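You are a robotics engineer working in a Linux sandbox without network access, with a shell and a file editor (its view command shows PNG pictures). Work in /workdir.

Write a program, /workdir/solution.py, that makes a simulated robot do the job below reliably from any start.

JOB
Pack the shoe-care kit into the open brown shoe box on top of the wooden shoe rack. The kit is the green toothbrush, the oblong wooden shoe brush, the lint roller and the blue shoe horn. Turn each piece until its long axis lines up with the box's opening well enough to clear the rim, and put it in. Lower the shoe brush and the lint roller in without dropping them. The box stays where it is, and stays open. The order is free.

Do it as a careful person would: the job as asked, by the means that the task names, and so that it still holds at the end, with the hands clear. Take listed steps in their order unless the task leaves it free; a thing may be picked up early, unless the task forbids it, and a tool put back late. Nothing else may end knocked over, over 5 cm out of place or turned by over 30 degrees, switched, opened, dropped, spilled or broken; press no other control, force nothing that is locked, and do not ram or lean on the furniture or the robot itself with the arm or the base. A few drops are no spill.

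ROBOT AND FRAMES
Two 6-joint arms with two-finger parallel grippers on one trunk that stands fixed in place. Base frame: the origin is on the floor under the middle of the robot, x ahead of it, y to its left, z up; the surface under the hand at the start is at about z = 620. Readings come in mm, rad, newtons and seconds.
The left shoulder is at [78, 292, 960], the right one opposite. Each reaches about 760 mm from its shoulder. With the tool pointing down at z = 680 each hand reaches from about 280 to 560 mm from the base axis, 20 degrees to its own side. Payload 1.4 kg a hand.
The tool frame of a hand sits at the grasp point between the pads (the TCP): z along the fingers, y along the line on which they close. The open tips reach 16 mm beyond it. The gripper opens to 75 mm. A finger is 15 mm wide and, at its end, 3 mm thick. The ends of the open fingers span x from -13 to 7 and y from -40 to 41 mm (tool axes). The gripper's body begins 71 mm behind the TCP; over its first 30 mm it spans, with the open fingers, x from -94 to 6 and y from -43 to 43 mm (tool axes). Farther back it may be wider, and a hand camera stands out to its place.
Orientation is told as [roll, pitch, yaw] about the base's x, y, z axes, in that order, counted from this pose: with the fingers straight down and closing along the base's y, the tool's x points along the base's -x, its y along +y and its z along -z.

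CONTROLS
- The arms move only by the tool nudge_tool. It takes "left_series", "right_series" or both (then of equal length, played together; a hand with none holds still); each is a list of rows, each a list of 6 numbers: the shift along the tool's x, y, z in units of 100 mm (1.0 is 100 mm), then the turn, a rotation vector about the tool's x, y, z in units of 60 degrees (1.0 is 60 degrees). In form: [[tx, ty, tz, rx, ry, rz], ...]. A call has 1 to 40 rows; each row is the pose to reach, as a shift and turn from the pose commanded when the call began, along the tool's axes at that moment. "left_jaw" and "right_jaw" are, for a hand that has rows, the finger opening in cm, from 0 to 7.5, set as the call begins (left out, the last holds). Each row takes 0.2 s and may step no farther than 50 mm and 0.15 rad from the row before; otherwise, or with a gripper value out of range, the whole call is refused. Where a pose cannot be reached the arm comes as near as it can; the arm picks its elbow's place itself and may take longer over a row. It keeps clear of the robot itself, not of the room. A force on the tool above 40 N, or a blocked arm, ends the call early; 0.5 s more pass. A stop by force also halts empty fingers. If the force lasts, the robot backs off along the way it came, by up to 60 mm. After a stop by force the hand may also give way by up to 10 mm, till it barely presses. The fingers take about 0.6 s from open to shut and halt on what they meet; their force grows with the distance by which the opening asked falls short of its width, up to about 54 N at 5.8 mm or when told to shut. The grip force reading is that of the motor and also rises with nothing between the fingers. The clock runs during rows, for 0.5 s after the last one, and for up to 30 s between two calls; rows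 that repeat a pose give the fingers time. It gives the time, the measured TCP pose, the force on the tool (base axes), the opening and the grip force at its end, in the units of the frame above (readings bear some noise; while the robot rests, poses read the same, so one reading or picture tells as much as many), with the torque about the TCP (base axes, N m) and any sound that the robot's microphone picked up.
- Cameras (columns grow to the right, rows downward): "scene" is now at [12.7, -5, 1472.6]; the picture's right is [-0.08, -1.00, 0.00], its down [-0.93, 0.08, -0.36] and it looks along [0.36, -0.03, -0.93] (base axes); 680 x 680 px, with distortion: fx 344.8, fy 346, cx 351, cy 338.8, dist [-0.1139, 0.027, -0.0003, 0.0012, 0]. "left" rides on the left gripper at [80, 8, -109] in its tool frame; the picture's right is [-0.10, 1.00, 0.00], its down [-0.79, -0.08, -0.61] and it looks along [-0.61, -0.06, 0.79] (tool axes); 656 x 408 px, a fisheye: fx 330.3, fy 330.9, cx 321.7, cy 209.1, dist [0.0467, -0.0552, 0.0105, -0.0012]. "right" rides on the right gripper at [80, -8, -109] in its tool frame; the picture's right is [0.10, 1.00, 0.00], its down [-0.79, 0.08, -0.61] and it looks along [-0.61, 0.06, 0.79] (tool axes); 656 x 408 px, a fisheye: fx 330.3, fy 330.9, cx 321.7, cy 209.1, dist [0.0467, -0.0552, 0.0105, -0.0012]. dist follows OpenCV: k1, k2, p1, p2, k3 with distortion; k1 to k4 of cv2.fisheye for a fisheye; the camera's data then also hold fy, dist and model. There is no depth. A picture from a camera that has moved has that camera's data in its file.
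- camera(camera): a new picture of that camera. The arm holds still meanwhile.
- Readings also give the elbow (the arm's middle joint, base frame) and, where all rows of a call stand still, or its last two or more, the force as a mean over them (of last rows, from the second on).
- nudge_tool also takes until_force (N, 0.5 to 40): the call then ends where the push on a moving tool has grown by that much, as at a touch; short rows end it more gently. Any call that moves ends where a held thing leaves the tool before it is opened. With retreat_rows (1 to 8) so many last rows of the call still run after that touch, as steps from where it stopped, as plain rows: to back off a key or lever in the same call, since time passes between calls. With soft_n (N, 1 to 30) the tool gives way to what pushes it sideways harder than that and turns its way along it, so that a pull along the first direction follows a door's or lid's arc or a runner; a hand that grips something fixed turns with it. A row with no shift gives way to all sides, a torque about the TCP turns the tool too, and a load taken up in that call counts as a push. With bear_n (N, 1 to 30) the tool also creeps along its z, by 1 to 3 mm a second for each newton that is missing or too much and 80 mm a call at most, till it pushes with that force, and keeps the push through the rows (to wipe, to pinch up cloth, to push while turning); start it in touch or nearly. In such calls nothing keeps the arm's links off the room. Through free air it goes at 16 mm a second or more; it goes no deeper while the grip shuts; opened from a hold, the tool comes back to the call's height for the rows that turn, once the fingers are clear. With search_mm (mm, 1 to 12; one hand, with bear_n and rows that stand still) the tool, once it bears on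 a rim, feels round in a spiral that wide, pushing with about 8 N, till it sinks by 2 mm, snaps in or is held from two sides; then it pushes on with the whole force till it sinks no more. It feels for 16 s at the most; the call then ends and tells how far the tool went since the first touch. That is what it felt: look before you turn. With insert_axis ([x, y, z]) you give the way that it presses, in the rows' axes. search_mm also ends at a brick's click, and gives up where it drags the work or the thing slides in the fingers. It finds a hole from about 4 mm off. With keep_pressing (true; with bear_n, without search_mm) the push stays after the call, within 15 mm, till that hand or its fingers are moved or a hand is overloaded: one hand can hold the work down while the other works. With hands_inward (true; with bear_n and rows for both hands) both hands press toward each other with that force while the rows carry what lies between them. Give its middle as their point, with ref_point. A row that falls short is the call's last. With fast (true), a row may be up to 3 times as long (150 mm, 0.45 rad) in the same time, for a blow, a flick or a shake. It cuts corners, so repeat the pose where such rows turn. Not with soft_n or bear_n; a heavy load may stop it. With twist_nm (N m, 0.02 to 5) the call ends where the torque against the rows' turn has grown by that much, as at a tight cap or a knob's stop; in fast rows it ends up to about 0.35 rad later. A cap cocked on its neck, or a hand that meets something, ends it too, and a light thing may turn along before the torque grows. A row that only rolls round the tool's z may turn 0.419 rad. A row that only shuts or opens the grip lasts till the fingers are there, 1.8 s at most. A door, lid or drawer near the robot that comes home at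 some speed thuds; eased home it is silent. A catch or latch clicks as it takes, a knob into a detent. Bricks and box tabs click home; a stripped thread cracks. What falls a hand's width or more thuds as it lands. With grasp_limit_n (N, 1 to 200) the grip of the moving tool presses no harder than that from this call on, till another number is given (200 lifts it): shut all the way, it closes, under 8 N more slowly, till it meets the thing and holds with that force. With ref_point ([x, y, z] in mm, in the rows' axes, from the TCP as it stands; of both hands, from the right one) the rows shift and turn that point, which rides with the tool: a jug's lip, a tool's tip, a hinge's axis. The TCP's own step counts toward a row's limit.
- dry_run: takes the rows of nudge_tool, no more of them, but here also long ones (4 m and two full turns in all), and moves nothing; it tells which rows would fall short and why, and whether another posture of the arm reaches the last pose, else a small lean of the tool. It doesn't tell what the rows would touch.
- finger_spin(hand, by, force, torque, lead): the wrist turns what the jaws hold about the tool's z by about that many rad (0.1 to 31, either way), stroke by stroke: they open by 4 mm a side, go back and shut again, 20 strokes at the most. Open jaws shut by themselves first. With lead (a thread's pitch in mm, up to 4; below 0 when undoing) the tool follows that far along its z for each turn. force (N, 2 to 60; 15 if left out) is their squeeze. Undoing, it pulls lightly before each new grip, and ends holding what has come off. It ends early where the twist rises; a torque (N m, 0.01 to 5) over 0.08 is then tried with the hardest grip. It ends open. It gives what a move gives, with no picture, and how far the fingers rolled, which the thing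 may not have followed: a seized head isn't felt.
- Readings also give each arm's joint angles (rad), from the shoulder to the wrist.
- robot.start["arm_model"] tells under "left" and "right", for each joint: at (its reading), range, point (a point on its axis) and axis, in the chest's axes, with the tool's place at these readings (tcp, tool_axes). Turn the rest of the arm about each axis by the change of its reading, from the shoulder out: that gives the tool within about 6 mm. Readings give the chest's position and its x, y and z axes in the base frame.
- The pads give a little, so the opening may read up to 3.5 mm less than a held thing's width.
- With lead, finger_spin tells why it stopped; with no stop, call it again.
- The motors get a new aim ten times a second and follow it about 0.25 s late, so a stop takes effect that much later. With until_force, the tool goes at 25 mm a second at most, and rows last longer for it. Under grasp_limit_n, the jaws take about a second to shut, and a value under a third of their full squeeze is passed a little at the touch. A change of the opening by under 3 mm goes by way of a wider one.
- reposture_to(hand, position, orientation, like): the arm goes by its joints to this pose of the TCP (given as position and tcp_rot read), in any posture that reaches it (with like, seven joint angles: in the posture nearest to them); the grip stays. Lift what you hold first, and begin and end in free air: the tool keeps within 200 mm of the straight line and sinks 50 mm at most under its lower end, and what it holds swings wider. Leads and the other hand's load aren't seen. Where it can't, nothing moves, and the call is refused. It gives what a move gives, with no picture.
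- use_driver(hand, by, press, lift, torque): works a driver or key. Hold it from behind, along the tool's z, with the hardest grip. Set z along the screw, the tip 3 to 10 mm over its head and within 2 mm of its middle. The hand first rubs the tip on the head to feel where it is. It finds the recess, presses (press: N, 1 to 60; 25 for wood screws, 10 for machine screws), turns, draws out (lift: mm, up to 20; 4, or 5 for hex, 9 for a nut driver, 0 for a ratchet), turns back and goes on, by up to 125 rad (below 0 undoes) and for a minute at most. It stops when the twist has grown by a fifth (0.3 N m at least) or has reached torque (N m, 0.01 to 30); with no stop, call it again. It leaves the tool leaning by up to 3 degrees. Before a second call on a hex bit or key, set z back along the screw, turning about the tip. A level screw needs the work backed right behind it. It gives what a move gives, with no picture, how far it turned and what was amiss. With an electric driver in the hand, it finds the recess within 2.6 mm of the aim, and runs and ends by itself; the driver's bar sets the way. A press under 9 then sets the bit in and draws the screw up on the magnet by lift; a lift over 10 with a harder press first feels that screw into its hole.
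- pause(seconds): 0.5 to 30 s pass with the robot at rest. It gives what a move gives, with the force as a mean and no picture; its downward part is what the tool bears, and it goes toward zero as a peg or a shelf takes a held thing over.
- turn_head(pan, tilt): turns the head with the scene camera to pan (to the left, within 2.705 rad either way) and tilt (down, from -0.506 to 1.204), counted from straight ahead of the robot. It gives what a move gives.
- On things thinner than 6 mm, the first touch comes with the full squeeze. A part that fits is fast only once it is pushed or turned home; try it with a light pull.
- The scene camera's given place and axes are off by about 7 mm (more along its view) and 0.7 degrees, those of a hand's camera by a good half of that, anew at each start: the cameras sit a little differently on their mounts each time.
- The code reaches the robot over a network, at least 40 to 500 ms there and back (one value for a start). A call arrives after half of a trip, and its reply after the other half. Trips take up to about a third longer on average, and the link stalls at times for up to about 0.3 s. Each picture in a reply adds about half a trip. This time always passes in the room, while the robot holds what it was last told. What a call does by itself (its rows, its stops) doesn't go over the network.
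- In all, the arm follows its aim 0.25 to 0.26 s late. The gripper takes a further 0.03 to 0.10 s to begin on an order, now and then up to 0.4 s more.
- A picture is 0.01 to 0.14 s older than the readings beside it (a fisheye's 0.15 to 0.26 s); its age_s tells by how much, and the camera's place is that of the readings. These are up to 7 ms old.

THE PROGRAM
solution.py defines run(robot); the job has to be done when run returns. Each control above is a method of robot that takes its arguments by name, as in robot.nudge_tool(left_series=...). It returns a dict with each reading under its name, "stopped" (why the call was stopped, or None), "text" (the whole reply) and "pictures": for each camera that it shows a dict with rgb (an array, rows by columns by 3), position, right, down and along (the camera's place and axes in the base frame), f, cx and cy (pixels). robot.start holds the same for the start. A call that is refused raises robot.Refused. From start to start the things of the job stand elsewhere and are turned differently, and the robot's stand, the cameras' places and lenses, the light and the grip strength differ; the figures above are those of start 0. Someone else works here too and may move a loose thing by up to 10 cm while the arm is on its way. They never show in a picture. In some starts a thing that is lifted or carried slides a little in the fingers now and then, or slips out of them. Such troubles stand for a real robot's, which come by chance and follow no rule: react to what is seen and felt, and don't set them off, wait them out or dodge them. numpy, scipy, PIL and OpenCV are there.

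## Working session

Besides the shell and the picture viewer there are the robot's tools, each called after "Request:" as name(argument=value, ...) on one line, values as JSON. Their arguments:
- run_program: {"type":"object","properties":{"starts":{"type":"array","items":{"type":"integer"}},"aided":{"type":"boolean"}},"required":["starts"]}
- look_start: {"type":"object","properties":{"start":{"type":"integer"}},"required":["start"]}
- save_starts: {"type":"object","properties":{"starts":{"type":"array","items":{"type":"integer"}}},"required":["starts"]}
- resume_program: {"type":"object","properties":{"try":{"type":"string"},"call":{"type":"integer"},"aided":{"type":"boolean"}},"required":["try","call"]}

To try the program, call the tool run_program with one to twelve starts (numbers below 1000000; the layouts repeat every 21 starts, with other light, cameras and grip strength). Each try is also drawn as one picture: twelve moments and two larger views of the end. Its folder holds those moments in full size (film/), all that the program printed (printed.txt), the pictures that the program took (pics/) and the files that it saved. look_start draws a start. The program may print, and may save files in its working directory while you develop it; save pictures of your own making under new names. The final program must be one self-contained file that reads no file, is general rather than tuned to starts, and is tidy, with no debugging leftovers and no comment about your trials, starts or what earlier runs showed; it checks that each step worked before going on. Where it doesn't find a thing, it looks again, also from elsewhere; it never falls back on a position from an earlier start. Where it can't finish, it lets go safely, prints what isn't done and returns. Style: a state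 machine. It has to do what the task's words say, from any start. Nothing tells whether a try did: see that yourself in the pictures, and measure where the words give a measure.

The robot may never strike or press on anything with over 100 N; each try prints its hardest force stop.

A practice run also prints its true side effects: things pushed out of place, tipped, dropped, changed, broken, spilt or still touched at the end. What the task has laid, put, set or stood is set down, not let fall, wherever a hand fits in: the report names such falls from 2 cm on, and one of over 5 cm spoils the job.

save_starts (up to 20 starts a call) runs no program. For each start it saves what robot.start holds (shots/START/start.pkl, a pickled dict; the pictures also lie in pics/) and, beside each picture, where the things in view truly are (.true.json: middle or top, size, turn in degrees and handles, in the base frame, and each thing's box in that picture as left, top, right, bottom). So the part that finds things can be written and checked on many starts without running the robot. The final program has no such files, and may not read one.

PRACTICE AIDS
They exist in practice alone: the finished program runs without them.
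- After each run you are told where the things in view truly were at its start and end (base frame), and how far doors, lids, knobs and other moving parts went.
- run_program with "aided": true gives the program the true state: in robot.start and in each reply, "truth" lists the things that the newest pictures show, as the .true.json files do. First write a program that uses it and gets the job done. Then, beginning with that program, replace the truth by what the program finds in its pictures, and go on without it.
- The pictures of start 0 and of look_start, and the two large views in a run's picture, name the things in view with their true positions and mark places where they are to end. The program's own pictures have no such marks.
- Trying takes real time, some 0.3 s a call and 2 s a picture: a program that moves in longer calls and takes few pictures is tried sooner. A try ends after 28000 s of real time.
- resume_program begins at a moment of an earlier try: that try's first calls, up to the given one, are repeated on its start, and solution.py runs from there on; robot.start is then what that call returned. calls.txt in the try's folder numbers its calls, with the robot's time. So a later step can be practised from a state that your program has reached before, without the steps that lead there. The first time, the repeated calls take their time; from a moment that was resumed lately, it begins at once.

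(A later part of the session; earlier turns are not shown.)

View /tmp/a.png

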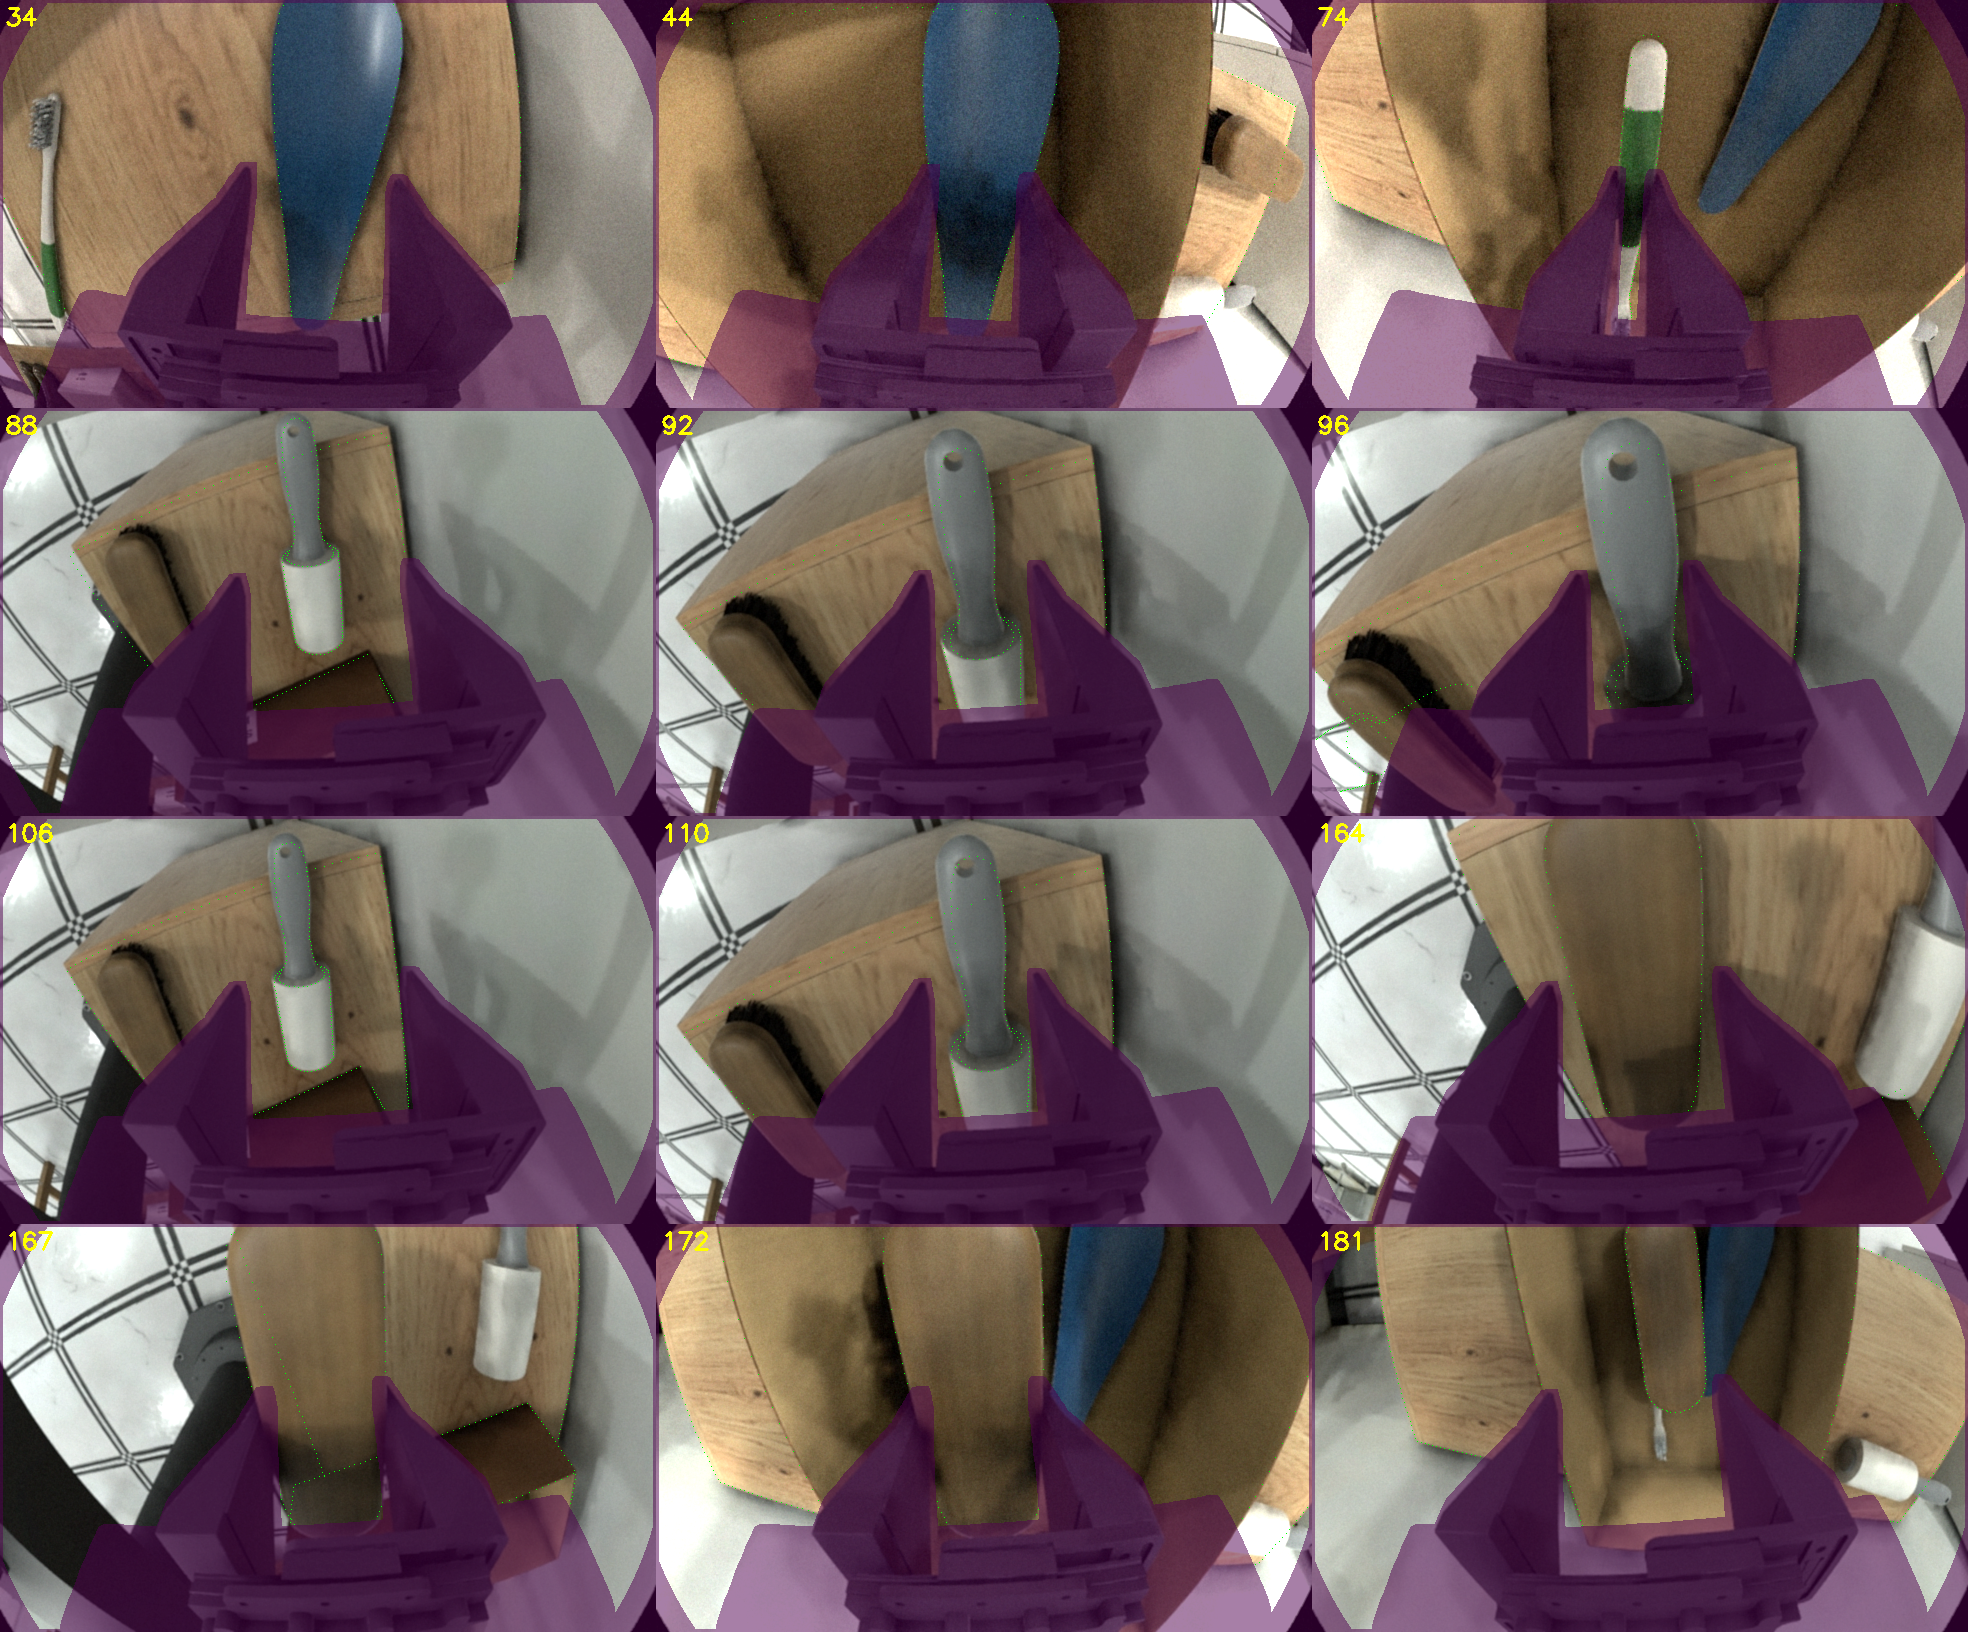

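```bash
cd /workdir/dev; wc -l p*.py wrap.py; cat p1.py
```

```text
  526 p1.py
  206 p2.py
  194 p3.py
  281 p4.py
  338 p5.py
   78 wrap.py
 1623 total
"""Pack the shoe-care kit into the open shoe box on the shoe rack.

Outline models of the rack, the box and the four pieces are fitted to the pictures. The same fits
calibrate each hand, whose true pose differs from its readings. Grips, places in the box and the
ways between them are planned against a model of the hand, and a state machine carries them out.

Lengths are in mm and angles in rad. A pose is a 4 x 4 matrix; a twist is a shift and a rotation
vector, both along the base axes.
"""
import copy
import enum
import itertools
from dataclasses import dataclass

import cv2
import numpy as np
from scipy.spatial.transform import Rotation

DEG = np.pi / 180
TOP = 620.0                                 # height of the rack's top
RACK_HALF = np.array([161.0, 375.0])
BOX_HALF = np.array([154.5, 94.5])
BOX_HEIGHT = 116.5
CARD = 2.5                                  # thickness of the box's walls and floor
FLOOR, RIM = TOP + CARD, TOP + BOX_HEIGHT
UP = np.array([0.0, 0.0, 1.0])
FINGERS_DOWN = np.diag([-1.0, 1.0, -1.0, 1.0])
GUARD = 12.0                                # force in N that ends a move towards something
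LIKELY, CERTAIN = 0.48, 0.66                # degrees of support in a picture


# ---------------------------------------------------------------------------------------- poses

def pose_of(position=(0, 0, 0), turn=(0, 0, 0)):
    """The pose, or stack of poses, with this position and rotation vector."""
    position, turn = np.broadcast_arrays(np.array(position, float), np.array(turn, float))
    pose = np.tile(np.eye(4), position.shape[:-1] + (1, 1))
    rotations = Rotation.from_rotvec(turn.reshape(-1, 3).copy()).as_matrix()
    pose[..., :3, :3] = rotations.reshape(position.shape + (3,))
    pose[..., :3, 3] = position
    return pose


def shifted(pose, shift):
    pose = pose.copy()
    pose[..., :3, 3] += shift
    return pose


def twisted(pose, twist, pivot=None):
    """The pose turned about the pivot (its own origin if there is none), then shifted."""
    pivot = pose[:3, 3] if pivot is None else pivot
    return pose_of(pivot + twist[:3], twist[3:]) @ shifted(pose, -pivot)


def twist_between(start, end):
    turn = Rotation.from_matrix(end[:3, :3] @ start[:3, :3].T).as_rotvec()
    return np.r_[end[:3, 3] - start[:3, 3], turn]


def carry(pose, points):
    """Points given in the frame of a pose, or of each of a stack of poses, in the outer frame."""
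    return points @ np.swapaxes(pose[..., :3, :3], -1, -2) + pose[..., None, :3, 3]


def local(pose, points):
    return (points - pose[:3, 3]) @ pose[:3, :3]


def heading(pose):
    return np.arctan2(pose[..., 1, 0], pose[..., 0, 0])


def unit(vectors):
    return vectors / (np.linalg.norm(vectors, axis=-1, keepdims=True) + 1e-12)


def ramp(values, zero_at, one_at):
    return np.clip((values - zero_at) / (one_at - zero_at), 0, 1)


def play(shift, turn, axes=np.eye(3)):
    """Twists that span a pose's uncertainty: these shifts along, and turns about, the given axes."""
    twists = np.kron(np.eye(2), axes) * np.r_[shift, turn]
    return twists[:, np.r_[shift, turn] > 0]


def flat_play(shift, turn):
    return play([shift, shift, 0], [0, 0, turn])


HEAD_SWAY = play([6, 6, 8], [0.5 * DEG] * 3)


# --------------------------------------------------------------------------------------- shapes

@dataclass(eq=False)
class Shape:
    """A thing as a list of convex parts, each a colour cue with its corner points."""
    name: str
    parts: list
    spacing: float = 4.0                    # between the samples on its outline

    def __post_init__(self):
        self.points = np.vstack([corners for _, corners in self.parts])

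    def placed(self, pose):
        return [carry(pose, corners) for _, corners in self.parts]

    def lying(self, pose, surface=TOP):
        """The pose raised or lowered until the thing rests on the surface."""
        lowest = carry(pose, self.points)[..., 2].min(axis=-1)
        return shifted(pose, np.multiply.outer(surface - lowest, UP))


def slab(half, *heights):
    return np.array([[x * half[0], y * half[1], z] for z in heights for x in (-1, 1) for y in (-1, 1)])


def tube(*stations):
    """Elliptic rings along x, each given as x, half width, bottom and top."""
    angles = np.arange(16) * np.pi / 8
    return np.array([[x, half * np.cos(a), (low + high + (high - low) * np.sin(a)) / 2]
                     for x, half, low, high in stations for a in angles])


def rod(*stations):
    """Round rings along x, each given as x and radius."""
    return tube(*[(x, radius, -radius, radius) for x, radius in stations])


def trough(*stations):
    """Hollow sections along x, each given as x, half width, bottom and the height of the edges."""
    return np.array([[x, half * s, low + (high - low) * s * s]
                     for x, half, low, high in stations for s in (-1, -0.6, 0, 0.6, 1)])


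def oblong(*levels):
    """Level outlines of the shoe brush, each given as its height and its inset from the full size."""
    angles = np.linspace(-np.pi / 2, np.pi / 2, 9)
    return np.array([[end * (55.5 + (27 - inset) * np.cos(a)), (25 - inset) * np.sin(a), z]
                     for z, inset in levels for end in (-1, 1) for a in angles])


def fingers(opening):
    """The two fingers in the tool frame, as the hand's camera sees them."""
    def section(side, z, back, front, thickness):
        return [[back, side * opening / 2, z], [front, side * opening / 2, z],
                [back, side * (opening / 2 + 0.6 * thickness), z],
                [front, side * (opening / 2 + thickness), z]]
    sections = [(16, -4, 6.4, 2.7), (-13, -25.5, 8, 6.8), (-49.5, -58, 7.7, 22.3), (-62, -70, 7.7, 22.3)]
    return Shape("fingers", [("steel", np.array(sum((section(side, *s) for s in part), [])))
                             for side in (-1, 1) for part in (sections[:2], sections[1:])], 2.0)


RACK = Shape("rack", [("wood", slab(RACK_HALF, 0))], 8.0)
BOX = Shape("shoe box", [("card", slab(BOX_HALF, BOX_HEIGHT)), ("brown", slab(BOX_HALF, 0, BOX_HEIGHT))], 7.0)
BRUSH = Shape("shoe brush", [
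    ("block", oblong((-1, 1), (2, 0), (13, 0), (18, 2.5), (21, 7))),
    ("black", oblong((-21, 2), (-1, 3)))])
ROLLER = Shape("lint roller", [
    ("white", rod((10, 25.5), (108, 25.5))),
    ("grey", rod((-108, 3), (-104, 8.5), (-95, 12), (-75, 13.5), (-50, 12.5), (-25, 10.5))),
    ("grey", rod((-25, 10.5), (-5, 12.5))),
    ("grey", rod((-5, 12.5), (9, 21)))])
HORN = Shape("shoe horn", [
    ("blue", trough((-95, 13, -8, -3), (-90, 19.5, -8, 2), (-80, 23.5, -8, 7), (-60, 24.5, -8, 8),
                    (-30, 22.5, -8, 5), (0, 19, -8, 1), (40, 14.3, -8, -2))),
    ("blue", trough((40, 14.3, -8, -2), (78, 11.5, -8, -4), (90, 7.5, -8, -5), (95, 2, -8, -6)))])
TOOTHBRUSH = Shape("toothbrush", [
    ("green", tube((-70, 6.8, -8.5, 1), (-35, 7.4, -8.5, 2), (0, 5.5, -8, 0.5))),
    ("pale", tube((-95, 2.5, -6, -2), (-90, 5.5, -8, 0), (-70, 6.8, -8.5, 1))),
    ("pale", tube((0, 5.5, -8, 0.5), (52, 3.3, -7, -1))),
    ("pale", tube((52, 3.3, -7, -1), (68, 6, -8, 7), (90, 6, -8, 7), (95, 3, -7, -1)))], 3.0)


# --------------------------------------------------------------------------------------- vision

def camera_pose(picture):
    pose = pose_of(picture["position"])
    axes = np.array([picture["right"], picture["down"], picture["along"]], float).T
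    pose[:3, :3] = Rotation.from_matrix(axes).as_matrix()
    return pose


def sample(image, pixels):
    """The image's values at these pixels, zero outside it."""
    flat = pixels.reshape(-1, 2).astype(np.float32)
    grid = np.vstack([flat, np.zeros((1024 - len(flat) % 1024, 2), np.float32)]).reshape(-1, 1024, 2)
    values = cv2.remap(image, grid[..., 0], grid[..., 1], cv2.INTER_LINEAR)
    return values.reshape((-1,) + image.shape[2:])[:len(flat)].reshape(pixels.shape[:-1] + image.shape[2:])


class View:
    """A picture with the pose of its camera and with what is known to hide things in it."""

    def __init__(self, picture, pose):
        self.picture, self.pose = picture, pose
        self.box, self.sure = None, False
        logs = np.log(cv2.GaussianBlur(picture["rgb"].astype(np.float32), (0, 0), 0.8) + 4)
        red, green, blue = np.moveaxis(logs, 2, 0)
        self.tones = np.dstack([logs.mean(axis=2), red - blue, green - (red + blue) / 2])
        self.contrast = self.tones * np.float32([1, 1.3, 2])
        self.free = np.zeros(red.shape, np.float32)
        self.free[3:-3, 3:-3] = 1
        if picture["model"] == "fisheye":
            rows, columns = np.indices(red.shape)
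            self.free[np.hypot(columns - picture["cx"], rows - picture["cy"]) > 1.04 * picture["f"]] = 0
        self.cues = {}

    def pixels(self, points):
        x, y, z = np.moveaxis(local(self.pose, points), -1, 0)
        k, radius = self.picture["dist"], np.hypot(x, y) + 1e-9
        angle = np.minimum(np.arctan2(radius, z), 1.2)
        if self.picture["model"] == "fisheye":
            scale = angle * np.polyval([k[3], k[2], k[1], k[0], 1], angle ** 2) / radius
            x, y = x * scale, y * scale
        else:
            x, y = x * np.tan(angle) / radius, y * np.tan(angle) / radius
            square = x * x + y * y
            scale = np.polyval([k[4], k[1], k[0], 1], square)
            x, y = (x * scale + 2 * k[2] * x * y + k[3] * (square + 2 * x * x),
                    y * scale + 2 * k[3] * x * y + k[2] * (square + 2 * y * y))
        return np.stack([self.picture["cx"] + self.picture["f"] * x,
                         self.picture["cy"] + self.picture["fy"] * y], axis=-1)

    def shows(self, points):
        """Which points are in the picture and hidden neither by the hand nor by a wall of the box."""
        shown = sample(self.free, self.pixels(points)) > 0.9
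        if self.box is not None:
            start = local(self.box, points)
            ray = local(self.box, self.pose[:3, 3]) - start
            for axis, side in itertools.product((0, 1), (-1, 1)):
                share = (side * BOX_HALF[axis] - start[..., axis]) / (ray[..., axis] + 1e-9)
                hit = start + share[..., None] * ray
                shown &= ~((share * np.linalg.norm(ray, axis=-1) > 5) & (share < 1)
                           & (np.abs(hit[..., 1 - axis]) < BOX_HALF[1 - axis] + 3)
                           & (hit[..., 2] < BOX_HEIGHT + 3))
        return shown

    def without(self, things, margin=3):
        """A copy of the view in which these parts, each a set of corner points, are masked out."""
        hidden = np.zeros(self.free.shape, np.uint8)
        for corners in things:
            points = hull_samples(self.pose[:3, 3], corners, 3.0)[0]
            cv2.fillPoly(hidden, [self.pixels(points).round().astype(np.int32)], 1)
        view = copy.copy(self)
        view.free = self.free * (cv2.dilate(hidden, np.ones((2 * margin + 1,) * 2)) == 0)
        return view

    def wood_tone(self, rack):
        """The colour of the rack's top in this picture, or None if too little of it shows."""
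        grid = np.mgrid[-150:151:5, -365:366:5, 0:1].reshape(3, -1).T
        points = carry(rack, grid)
        if self.box is not None:
            points = points[(np.abs(local(self.box, points)[:, :2]) > BOX_HALF + 15).any(axis=1)]
        tones = sample(self.tones, self.pixels(points[self.shows(points)]))
        if len(tones) < 600:
            return None
        return np.median(tones[tones[:, 1] > np.percentile(tones[:, 1], 70) - 0.15], axis=0)

    def set_cues(self, wood):
        """Rate each pixel from 0 to 1 for each colour, judged against the tone of the rack's wood."""
        light, warm, green = np.moveaxis(self.tones - np.float32(wood), 2, 0)
        plain = ramp(warm, -0.16, -0.28) * ramp(warm, -0.75, -0.6) * ramp(green, 0.14, 0.07)
        brown = ramp(warm, -0.3, -0.17)
        self.cues = {
            "blue": ramp(warm, -0.55, -0.8),
            "green": ramp(green, 0.08, 0.18) * ramp(warm, 0.05, -0.1),
            "white": plain * ramp(light, -0.4, 0.1),
            "pale": ramp(warm, -0.1, -0.25) * ramp(warm, -0.75, -0.6) * ramp(light, -0.8, -0.4),
            "grey": plain * ramp(light, -1.2, -0.8) * ramp(light, 0.6, 0.4),
            "black": ramp(light, -0.4, -0.9),
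            "steel": ramp(light, 0.2, -0.2),
            "wood": brown * ramp(light, -1.1, -0.7),
            "block": brown * ramp(light, -1.3, -0.9) * (1 - 0.8 * ramp(light, -0.15, -0.03)),
            "card": brown * (0.6 + 0.4 * ramp(green, 0.0, 0.05)),
            "brown": brown,
        }


def hull_samples(eye, corners, spacing):
    """Evenly spread points round a convex part's silhouette, with its directions there."""
    spots = (corners[:, :2] - eye[:2]) / np.maximum(eye[2] - corners[:, 2:], 2)
    order = cv2.convexHull(spots.astype(np.float32), returnPoints=False).ravel()
    ring = corners[np.r_[order, order[0]]]
    sides = np.diff(ring, axis=0)
    way = np.r_[0, np.cumsum(np.linalg.norm(sides, axis=1))]
    marks = np.arange(spacing / 2, way[-1], spacing)
    side = np.searchsorted(way, marks) - 1
    directions = unit(sides[side])
    return ring[side] + directions * (marks - way[side])[:, None], directions, spots[order]


@dataclass
class Outline:
    """The visible samples of a thing's outline: place, pixel, outward normal and colour inside."""
    points: np.ndarray
    pixels: np.ndarray
    normals: np.ndarray
    cues: np.ndarray
    shown: float                            # share of the whole outline that is visible


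def outline(view, shape, pose):
    eye = view.pose[:3, 3]
    parts = [(cue, carry(pose, corners)) for cue, corners in shape.parts]
    parts.sort(key=lambda part: np.linalg.norm(part[1].mean(axis=0) - eye))
    hulls = [hull_samples(eye, corners, shape.spacing) for _, corners in parts]
    points, directions = (np.vstack([hull[i] for hull in hulls]) for i in (0, 1))
    owner = np.repeat(np.arange(len(parts)), [len(hull[0]) for hull in hulls])
    cues = np.array([cue for cue, _ in parts] + [""])

    def flat(at):
        return (at[:, :2] - eye[:2]) / np.maximum(eye[2] - at[:, 2:], 2)

    def nearest_part(spots):
        found = np.full(len(spots), len(parts))
        for number in reversed(range(len(parts))):
            ring = hulls[number][2]
            sides, rays = np.roll(ring, -1, axis=0) - ring, spots[:, None] - ring
            found[(sides[:, 0] * rays[..., 1] >= sides[:, 1] * rays[..., 0]).all(axis=1)] = number
        return found

    spots = flat(points)
    outward = unit(flat(points + 0.1 * directions) - spots) @ [[0, -1], [1, 0]]
    outward *= 0.7 / np.maximum(eye[2] - points[:, 2:], 2)
    edge = (nearest_part(spots - outward) == owner) & (cues[nearest_part(spots + outward)] != cues[owner])
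    keep = edge & view.shows(points)
    points, directions = points[keep], directions[keep]
    pixels = view.pixels(points)
    normals = unit(view.pixels(points + 0.1 * directions) - pixels) @ [[0, 1], [-1, 0]]
    return Outline(points, pixels, normals, cues[owner[keep]], keep.sum() / max(edge.sum(), 1))


def edge_profiles(view, line, reach):
    """How much each spot along each sample's normal looks like that outline, from 0 to 1."""
    steps = np.arange(-np.ceil(reach) - 1.5, np.ceil(reach) + 1.6, 0.5)
    across = line.pixels[:, None] + steps[:, None] * line.normals[:, None]
    along = line.normals[:, None] @ [[0, -1], [1, 0]]
    tones = sum(sample(view.contrast, across + k * along) for k in (-3, -1.5, 0, 1.5, 3)) / 5
    jump = np.linalg.norm(tones[:, 6:] - tones[:, :-6], axis=-1)
    jump = (jump / np.where(line.cues == "block", 0.07, 0.125)[:, None]) ** 1.5
    inside = np.zeros_like(jump)
    for cue in set(line.cues):
        mine = line.cues == cue
        inside[mine] = sample(view.cues[cue], across[mine, :-6] - 0.5 * line.normals[mine, None])
    clear = sample(view.free, across[:, 3:-3])
    return steps[3:-3], jump / (jump + 1) * (0.1 + 0.9 * inside) * clear


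def support(view, shape, pose):
    """How well the picture bears out the thing at this pose, from 0 to 1, and how much of it shows."""
    line = outline(view, shape, pose)
    if len(line.points) == 0:
        return 0.0, 0.0
    best = edge_profiles(view, line, 1)[1].max(axis=1)
    main = best[line.cues == shape.parts[0][0]]
    return min(best.sum() / (len(best) + 3), 1.3 * main.sum() / (len(main) + 2)), line.shown


def pixel_rates(view, line, pivot):
    """How far each sample moves along its normal for each unit of a twist about the pivot."""
    rates = np.stack([((view.pixels(line.points + step) - line.pixels) * line.normals).sum(axis=1) / 0.01
                      for step in 0.01 * np.eye(3)], axis=1)
    return np.hstack([rates, np.cross(line.points - pivot, rates)])


def best_offset(steps, profiles, rates):
    """The parameters, drawn ever closer from their prior, that lay the outlines best on edges."""
    draws = np.random.default_rng(0)
    rows = np.arange(len(profiles))[:, None]
    centre, spread = np.zeros(rates.shape[1]), 1.2 * np.eye(rates.shape[1])
    for blur in (0.08, 0.05, 0.03, 0.02, 0.01):
        soft = cv2.GaussianBlur(profiles, (0, 1), max(1.0, blur * len(steps) / 2))
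        trials = centre + draws.standard_normal((1500, len(centre))) @ spread.T
        columns = np.clip(2 * (rates @ trials.T - steps[0]), 0, len(steps) - 1).round().astype(int)
        merit = soft[rows, columns].mean(axis=0) - 0.003 * (trials ** 2).sum(axis=1)
        best = trials[np.argsort(-merit)[:30]]
        centre = best[:10].mean(axis=0)
        spread = np.linalg.cholesky(1.3 * np.cov(best.T) + 1e-4 * np.eye(len(centre)))
    return centre


def fit(view, bodies, sway=np.zeros((6, 0)), pivot=np.zeros(3), wide=False):
    """Fit outlines to a picture, moving each (shape, pose, play) and, by its sway, the camera.

    The view's pose is updated. Returns the fitted poses, and the camera's parameters (in units of
    its sway) with their covariance. A wide fit first searches the whole range of the play.
    """
    camera = view.pose
    ends = np.cumsum([sway.shape[1]] + [twists.shape[1] for _, _, twists in bodies])
    spans = [slice(a, b) for a, b in zip(ends, ends[1:])]
    state, certainty = np.zeros(ends[-1]), np.eye(ends[-1])

    def current_poses():
        view.pose = twisted(camera, sway @ state[:ends[0]], pivot)
        return [twisted(pose, twists @ state[span]) for (_, pose, twists), span in zip(bodies, spans)]

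    distance = np.linalg.norm(bodies[0][1][:3, 3] - camera[:3, 3])
    zoom = min(view.picture["f"] / distance, 1.6)
    for millimetres in ([None] if wide else []) + [9, 6, 4, 2.5, 2, 2]:
        lines, blocks = [], []
        for (shape, _, twists), span, pose in zip(bodies, spans, current_poses()):
            lines.append(outline(view, shape, pose))
            block = np.zeros((len(lines[-1].points), len(state)))
            block[:, :ends[0]] = -pixel_rates(view, lines[-1], pivot) @ sway
            block[:, span] = pixel_rates(view, lines[-1], pose[:3, 3]) @ twists
            blocks.append(block)
        rates = np.vstack(blocks)
        if len(rates) < 8:
            break
        if millimetres is None:
            reach = np.clip(2.5 * np.linalg.norm(rates, axis=1).mean(), 6, 70)
        else:
            reach = max(2.0, millimetres * zoom)
        found = [edge_profiles(view, line, reach) for line in lines if len(line.points)]
        steps, profiles = found[0][0], np.vstack([profile for _, profile in found])
        if millimetres is None:
            state = best_offset(steps, profiles, rates)
            continue
        picks = (profiles * np.exp(-0.25 * (steps / reach) ** 2)).argmax(axis=1)
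        gaps, strength = steps[picks], profiles[np.arange(len(picks)), picks]
        change = np.zeros(len(state))
        for _ in range(4):
            weights = strength ** 2 / (1 + ((gaps - rates @ change) / (0.35 * reach)) ** 2) / 3
            certainty = rates.T @ (weights[:, None] * rates) + np.eye(len(state))
            change = np.linalg.solve(certainty, rates.T @ (weights * gaps) - state)
        state = state + change
    return current_poses(), state[:ends[0]], np.linalg.inv(certainty)[:ends[0], :ends[0]]


def edge_field(image):
    """The strength and direction of the edges in an image, as a vector at twice their angle."""
    dx, dy = (cv2.Sobel(image, -1, k, 1 - k).reshape(image.shape[:2] + (-1,)) for k in (1, 0))
    return np.dstack([(dx * dx - dy * dy).sum(axis=2), 2 * (dx * dy).sum(axis=2)])


def likely_poses(view, shape, lie, surface, region, count, headings=None):
    """Poses of the thing in this lie, its middle in the region (frame and half size), best first.

    The picture is laid flat at the height of each colour of the thing and matched with its plan.
    """
    frame, half = region
    lie = shape.lying(lie, surface)
    cell = 6.0 if shape in (RACK, BOX) else 3.0
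    margin = int(np.linalg.norm(shape.points[:, :2], axis=1).max() / cell) + 6
    xs, ys = (cell * np.arange(-int(h / cell) - margin, int(h / cell) + margin + 1) for h in half)
    ground = carry(frame, np.stack(np.meshgrid(xs, ys, [0.0], indexing="ij"), axis=-1)[:, :, 0])
    layers = []
    for cue in dict.fromkeys(cue for cue, _ in shape.parts):
        parts = [carry(lie, corners) for colour, corners in shape.parts if colour == cue]
        ground[..., 2] = np.vstack(parts)[:, 2].mean()
        pixels, shown = view.pixels(ground), view.shows(ground)
        colour = sample(view.cues[cue], pixels) * shown
        if not layers:
            edges = cv2.GaussianBlur(edge_field(sample(view.contrast, pixels)), (0, 0), 0.8)
            edges *= shown[..., None] / (np.linalg.norm(edges, axis=2, keepdims=True) + 0.06)
        layers.append((parts, colour))

    headings = np.arange(0, 360, 7.5) * DEG if headings is None else headings
    merits = []
    for angle in headings:
        merit, turn = 0, pose_of(turn=angle * UP)
        for number, (parts, colour) in enumerate(layers):
            body = np.zeros((2 * margin + 1,) * 2, np.uint8)
            for corners in parts:
                cells = (carry(turn, corners)[:, 1::-1] / cell + margin) * 8
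                cv2.fillConvexPoly(body, cv2.convexHull(cells.round().astype(np.int32)), 1, shift=3)
            halo = cv2.dilate(body, np.ones((9, 9))) - cv2.dilate(body, np.ones((3, 3)))
            plan = np.float32(body / body.sum() - 0.7 * halo / halo.sum())
            merit += cv2.filter2D(colour, -1, plan) * (0.5 if number else 1.0)
            if number == 0:
                border = edge_field(cv2.GaussianBlur(np.float32(body), (0, 0), 0.8))
                border /= np.linalg.norm(border, axis=2).sum()
                merit += 1.5 * sum(cv2.filter2D(edges[..., k], -1, border[..., k]) for k in (0, 1))
        merits.append(merit[margin:-margin, margin:-margin])
    merits = np.array(merits)

    poses = []
    for _ in range(count):
        k, i, j = np.unravel_index(merits.argmax(), merits.shape)
        poses.append(frame @ pose_of([xs[i + margin], ys[j + margin], -frame[2, 3]], headings[k] * UP) @ lie)
        alike = np.cos(headings - headings[k]) > np.cos(20 * DEG)
        merits[alike, max(i - 5, 0):i + 6, max(j - 5, 0):j + 6] = -np.inf
    return poses


@dataclass
class Sighting:
    pose: np.ndarray = None
    score: float = 0.0
    shown: float = 0.0

    @property
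    def rank(self):
        """The score, with a bonus for sightings that don't rely on parts being hidden."""
        return self.score + 0.25 * self.shown


def sighting(view, shape, guess, twists, wide=False):
    (pose,), _, _ = fit(view, [(shape, guess, twists)], wide=wide)
    score, shown = support(view, shape, pose)
    return Sighting(pose, score * (0.4 + 0.6 * ramp(shown, 0.05, 0.3)), shown)


def best_of(sightings):
    return max(sightings, key=lambda seen: seen.rank, default=Sighting())


def masked_view(picture, mount, opening):
    """A hand camera's picture, placed as if the tool stood at the origin, with the hand masked out."""
    rail = slab([60, 70], -60, -100) - [53, 0, 0]
    hand = fingers(opening).placed(FINGERS_DOWN) + [carry(FINGERS_DOWN, rail)]
    return View(picture, FINGERS_DOWN @ mount).without(hand, 5)


def fitted_mount(picture, mount, opening):
    """The camera's true place on the hand, from where the fingers show, and the support for it."""
    view = View(picture, FINGERS_DOWN @ mount)
    view.free[int(picture["cy"] + 0.25 * picture["f"]):] = 0
    shape = fingers(opening)
    middles = view.pixels(carry(FINGERS_DOWN, np.array([[0, s * (opening / 2 + 4), -40] for s in (-1, 1)])))
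    view.set_cues(sample(view.tones, middles).mean(axis=0) + [0.5, 0, 0])
    fit(view, [(shape, FINGERS_DOWN, np.zeros((6, 0)))], play([5, 3.5, 6], [0, 0, 0]), wide=True)
    return FINGERS_DOWN @ view.pose, support(view, shape, FINGERS_DOWN)[0]
```

```bash
cd /workdir/dev; cat p2.py
```

```text
# ------------------------------------------------------------------------------------------ arms

def stance_of(pose):
    """A tool pose as position, lean from the vertical (a level rotation vector) and spin."""
    axis = np.cross(-UP, pose[:3, 2])
    lean = unit(axis) * np.arctan2(np.linalg.norm(axis), -pose[2, 2])
    return np.r_[pose[:3, 3], lean[:2], heading(pose_of(turn=-lean) @ pose @ FINGERS_DOWN)]


def tool_pose(stances):
    stances = np.array(stances, float)
    lean, spin = stances[..., 3:] * [1, 1, 0], stances[..., 3:] * UP
    return pose_of(stances[..., :3], lean) @ pose_of(turn=spin) @ FINGERS_DOWN


def way_through(poses, step):
    """Tool poses from the first of these through the others, a row's step apart."""
    marks = np.array([stance_of(pose) for pose in poses])
    sides = np.diff(marks, axis=0)
    turns = np.linalg.norm(sides[:, 3:5], axis=1) + np.abs(sides[:, 5])
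    way = np.r_[0, np.cumsum(np.maximum(np.linalg.norm(sides[:, :3], axis=1) / step, turns / 0.12) + 1e-6)]
    rows = np.linspace(0, way[-1], int(way[-1]) + 2)[1:]
    return tool_pose(np.stack([np.interp(rows, way, column) for column in marks.T], axis=1))


def drawn_back(pose, distance):
    """The tool pose moved back along its fingers."""
    return shifted(pose, -distance * pose[..., :3, 2])


def raised(pose, height):
    """The pose lifted to this height, unless it is higher already."""
    return shifted(pose, np.multiply.outer(np.maximum(height - pose[..., 2, 3], 0), UP))


class Linkage:
    """An arm's inverse kinematics in closed form: a turret, three parallel joints and a wrist."""

    def __init__(self, model, chest):
        joints = [0, 1, 3, 4, 5, 6]
        turret, shoulder, elbow, knuckle, fifth, sixth = np.array(model["point"])[joints] + chest
        axis = unit(np.array(model["axis"][5]))
        wrist = fifth + axis * ((sixth - fifth) @ axis)
        self.limits = np.array(model["range"])[joints]
        self.turret = np.r_[turret[:2], shoulder[2]]
        self.lengths = np.linalg.norm(np.diff([self.turret, shoulder, elbow, knuckle, wrist], axis=0), axis=1)
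        self.kink = model["at"][3] - np.arccos(unit(elbow - shoulder) @ unit(knuckle - elbow))
        self.wrist = np.array(model["tool_axes"]) @ (wrist - chest - model["tcp"])

    def solve(self, poses):
        """For each tool pose: the reach left to spare, a point on each joint's axis, and the axes."""
        offset, upper, fore, link = self.lengths
        tool_x, tool_z = poses[..., :3, 0], poses[..., :3, 2]
        wrist = carry(poses, self.wrist[None])[..., 0, :]
        out = unit((wrist - self.turret) * [1, 1, 0])
        across = np.cross(UP, out)

        def dot(a, b):
            return (a * b).sum(axis=-1)

        def pointing(angle):
            return np.sin(angle)[..., None] * out + np.cos(angle)[..., None] * UP

        slope = np.arctan2(dot(tool_z, out), tool_z[..., 2]) % (2 * np.pi)
        shoulder, knuckle = self.turret + offset * out, wrist - link * pointing(slope)
        span = knuckle - shoulder
        bend = np.arccos(np.clip((dot(span, span) - upper ** 2 - fore ** 2) / (2 * upper * fore), -1, 1))
        dip = (np.arctan2(dot(span, out), span[..., 2])
               - np.arctan2(fore * np.sin(bend), upper + fore * np.cos(bend)))
        fifth = pointing(slope - np.pi / 2)
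        angles = np.stack([-np.arctan2(out[..., 1], out[..., 0]), dip, bend + self.kink,
                           slope - dip - bend - self.kink, np.arccos(-dot(tool_z, across)),
                           np.arctan2(dot(np.cross(fifth, tool_x), tool_z), -dot(fifth, tool_x))], axis=-1)
        room = np.minimum(angles - self.limits[:, 0], self.limits[:, 1] - angles).min(axis=-1)
        spare = np.minimum(upper + fore - np.linalg.norm(span, axis=-1), 200 * (room - 0.06))
        points = [self.turret + 0 * out, shoulder, shoulder + upper * pointing(dip), knuckle, wrist, wrist]
        axes = [0 * out - UP, across, across, across, fifth, -tool_z]
        return spare, np.stack(points, axis=-2), np.stack(axes, axis=-2)


class Arm:
    """One arm with its camera. Goals are true poses, which differ from the readings.

    That difference is estimated as an offset of each joint plus a twist, and kept up to date from
    the camera's pictures by a Kalman filter.
    """

    def __init__(self, robot, name):
        self.robot, self.name = robot, name
        self.side = 1 if name == "left" else -1
        self.linkage = Linkage(robot.start["arm_model"][name], np.array(robot.start["chest position"]))
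        self.take(robot.start)
        self.command = self.looked_from = self.reading
        self.lag = np.zeros(6)              # twist from the reading to the command, in free air
        self.mount = np.linalg.inv(self.reading) @ camera_pose(robot.start["pictures"][name])
        self.errors = np.zeros(12)
        self.doubt = np.diag(np.r_[np.array([0.7, 0.7, 0.9, 2, 2, 2]) * DEG, 7, 7, 3, [0.5 * DEG] * 3] ** 2)
        self.wood = None                    # the rack's tone to this camera, known once calibrated
        self.mounted = self.parked = False

    def take(self, reply):
        turn = Rotation.from_euler("xyz", reply[self.name + "_tcp_rot"]).as_rotvec()
        self.reading = pose_of(reply[self.name + "_position"], turn) @ FINGERS_DOWN
        self.opening = reply[self.name + "_width"]

    def error_rates(self, pose):
        _, points, axes = self.linkage.solve(pose)
        return np.hstack([np.hstack([np.cross(axes, pose[:3, 3] - points), axes]).T, np.eye(6)])

    @property
    def pose(self):
        return twisted(self.reading, self.error_rates(self.reading) @ self.errors)

    def solve(self, poses):
        """The linkage's solution for true tool poses."""
        spare, points, axes = self.linkage.solve(shifted(poses, -self.errors[6:9]))
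        return spare, points + self.errors[6:9], axes

    def command_for(self, goal):
        reading = goal
        for _ in range(2):
            reading = twisted(goal, -self.error_rates(reading) @ self.errors)
        return twisted(reading, self.lag)

    def sway(self):
        """The twists that span the doubt about the true pose, which grows as the arm moves."""
        moved = np.linalg.norm(twist_between(self.looked_from, self.reading) / ([150] * 3 + [0.7] * 3))
        self.doubt[6:, 6:] += np.diag(np.r_[[1.8] * 3, [0.45 * DEG] * 3] ** 2) * min(0.15 + moved, 1.5)
        self.looked_from = self.reading
        rates = self.error_rates(self.reading)
        return np.linalg.cholesky(rates @ self.doubt @ rates.T)

    def learn(self, sway, found, covariance):
        """Take in what a fit found for the camera, in units of the sway."""
        gain = self.doubt @ self.error_rates(self.reading).T @ np.linalg.inv(sway).T
        self.errors += gain @ found
        self.doubt -= gain @ (np.eye(6) - covariance) @ gain.T

    def follow(self, way, **options):
        """Command these poses row by row. Returns whether that went through without a stop."""
        self.parked = False
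        for first in range(0, len(way), 20):
            poses = way[first:first + 20]
            rows = np.linalg.inv(self.command) @ poses
            turns = Rotation.from_matrix(rows[:, :3, :3]).as_rotvec()
            series = np.hstack([rows[:, :3, 3] / 100, turns / (60 * DEG)]).tolist()
            reply = self.robot.nudge_tool(**{self.name + "_series": series + series[-1:]}, **options)
            self.take(reply)
            if reply["stopped"]:
                line = way_through([self.command, *poses], 1.0)
                nearest = line[np.linalg.norm(line[:, :3, 3] - self.reading[:3, 3], axis=1).argmin()]
                self.command = nearest if "row's line" in reply["text"] else self.reading
                return False
            self.command = poses[-1]
        return True

    def miss(self, goal):
        return np.linalg.norm(self.pose[:3, 3] - goal[:3, 3])

    def move(self, *goals, step=30.0, within=20.0, **options):
        """Go through the goals in free air, and tell whether the last one was reached."""
        for _ in range(3):
            before = self.miss(goals[-1])
            way = way_through([self.command] + [self.command_for(goal) for goal in goals], step)
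            if self.follow(way, **options):
                lag = twist_between(self.reading, self.command)
                if np.linalg.norm(lag[:3]) > 28:
                    return False
                self.lag = np.clip(lag, [-12] * 3 + [-3 * DEG] * 3, [12] * 3 + [3 * DEG] * 3)
                if self.miss(goals[-1]) < within:
                    return True
            elif "until_force" not in options or self.miss(goals[-1]) > before - 5:
                return False
            goals = goals[-1:]
        return self.miss(goals[-1]) < within + 5

    def touch_down(self, goal):
        """Sink to the goal and on till the hand no longer follows. Returns its height over the goal."""
        aim = self.command_for(goal)
        for depth in range(3, 24, 4):
            height = self.reading[2, 3]
            self.follow(way_through([self.command, shifted(aim, -depth * UP)], 10.0), until_force=GUARD)
            if height - self.reading[2, 3] < 1.5:
                break
        return self.pose[2, 3] - goal[2, 3]

    def ease_off(self):
        """Stop pressing on what the hand touches."""
        self.follow(way_through([self.command, twisted(self.reading, self.lag)], 10.0))

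    def set_jaw(self, opening):
        jaw = {self.name + "_jaw": float(np.clip(opening / 10, 0, 7.5))}
        self.take(self.robot.nudge_tool(**{self.name + "_series": [[0.0] * 6] * 2}, **jaw))

    def picture(self):
        return self.robot.camera(camera=self.name)["pictures"][self.name]

    def fit_mount(self):
        """Find the camera's true place on the hand from the open fingers, unless that is done."""
        if not self.mounted:
            mount, score = fitted_mount(self.picture(), self.mount, self.opening)
            self.mounted = score > 0.7
            if self.mounted:
                self.mount = mount
```

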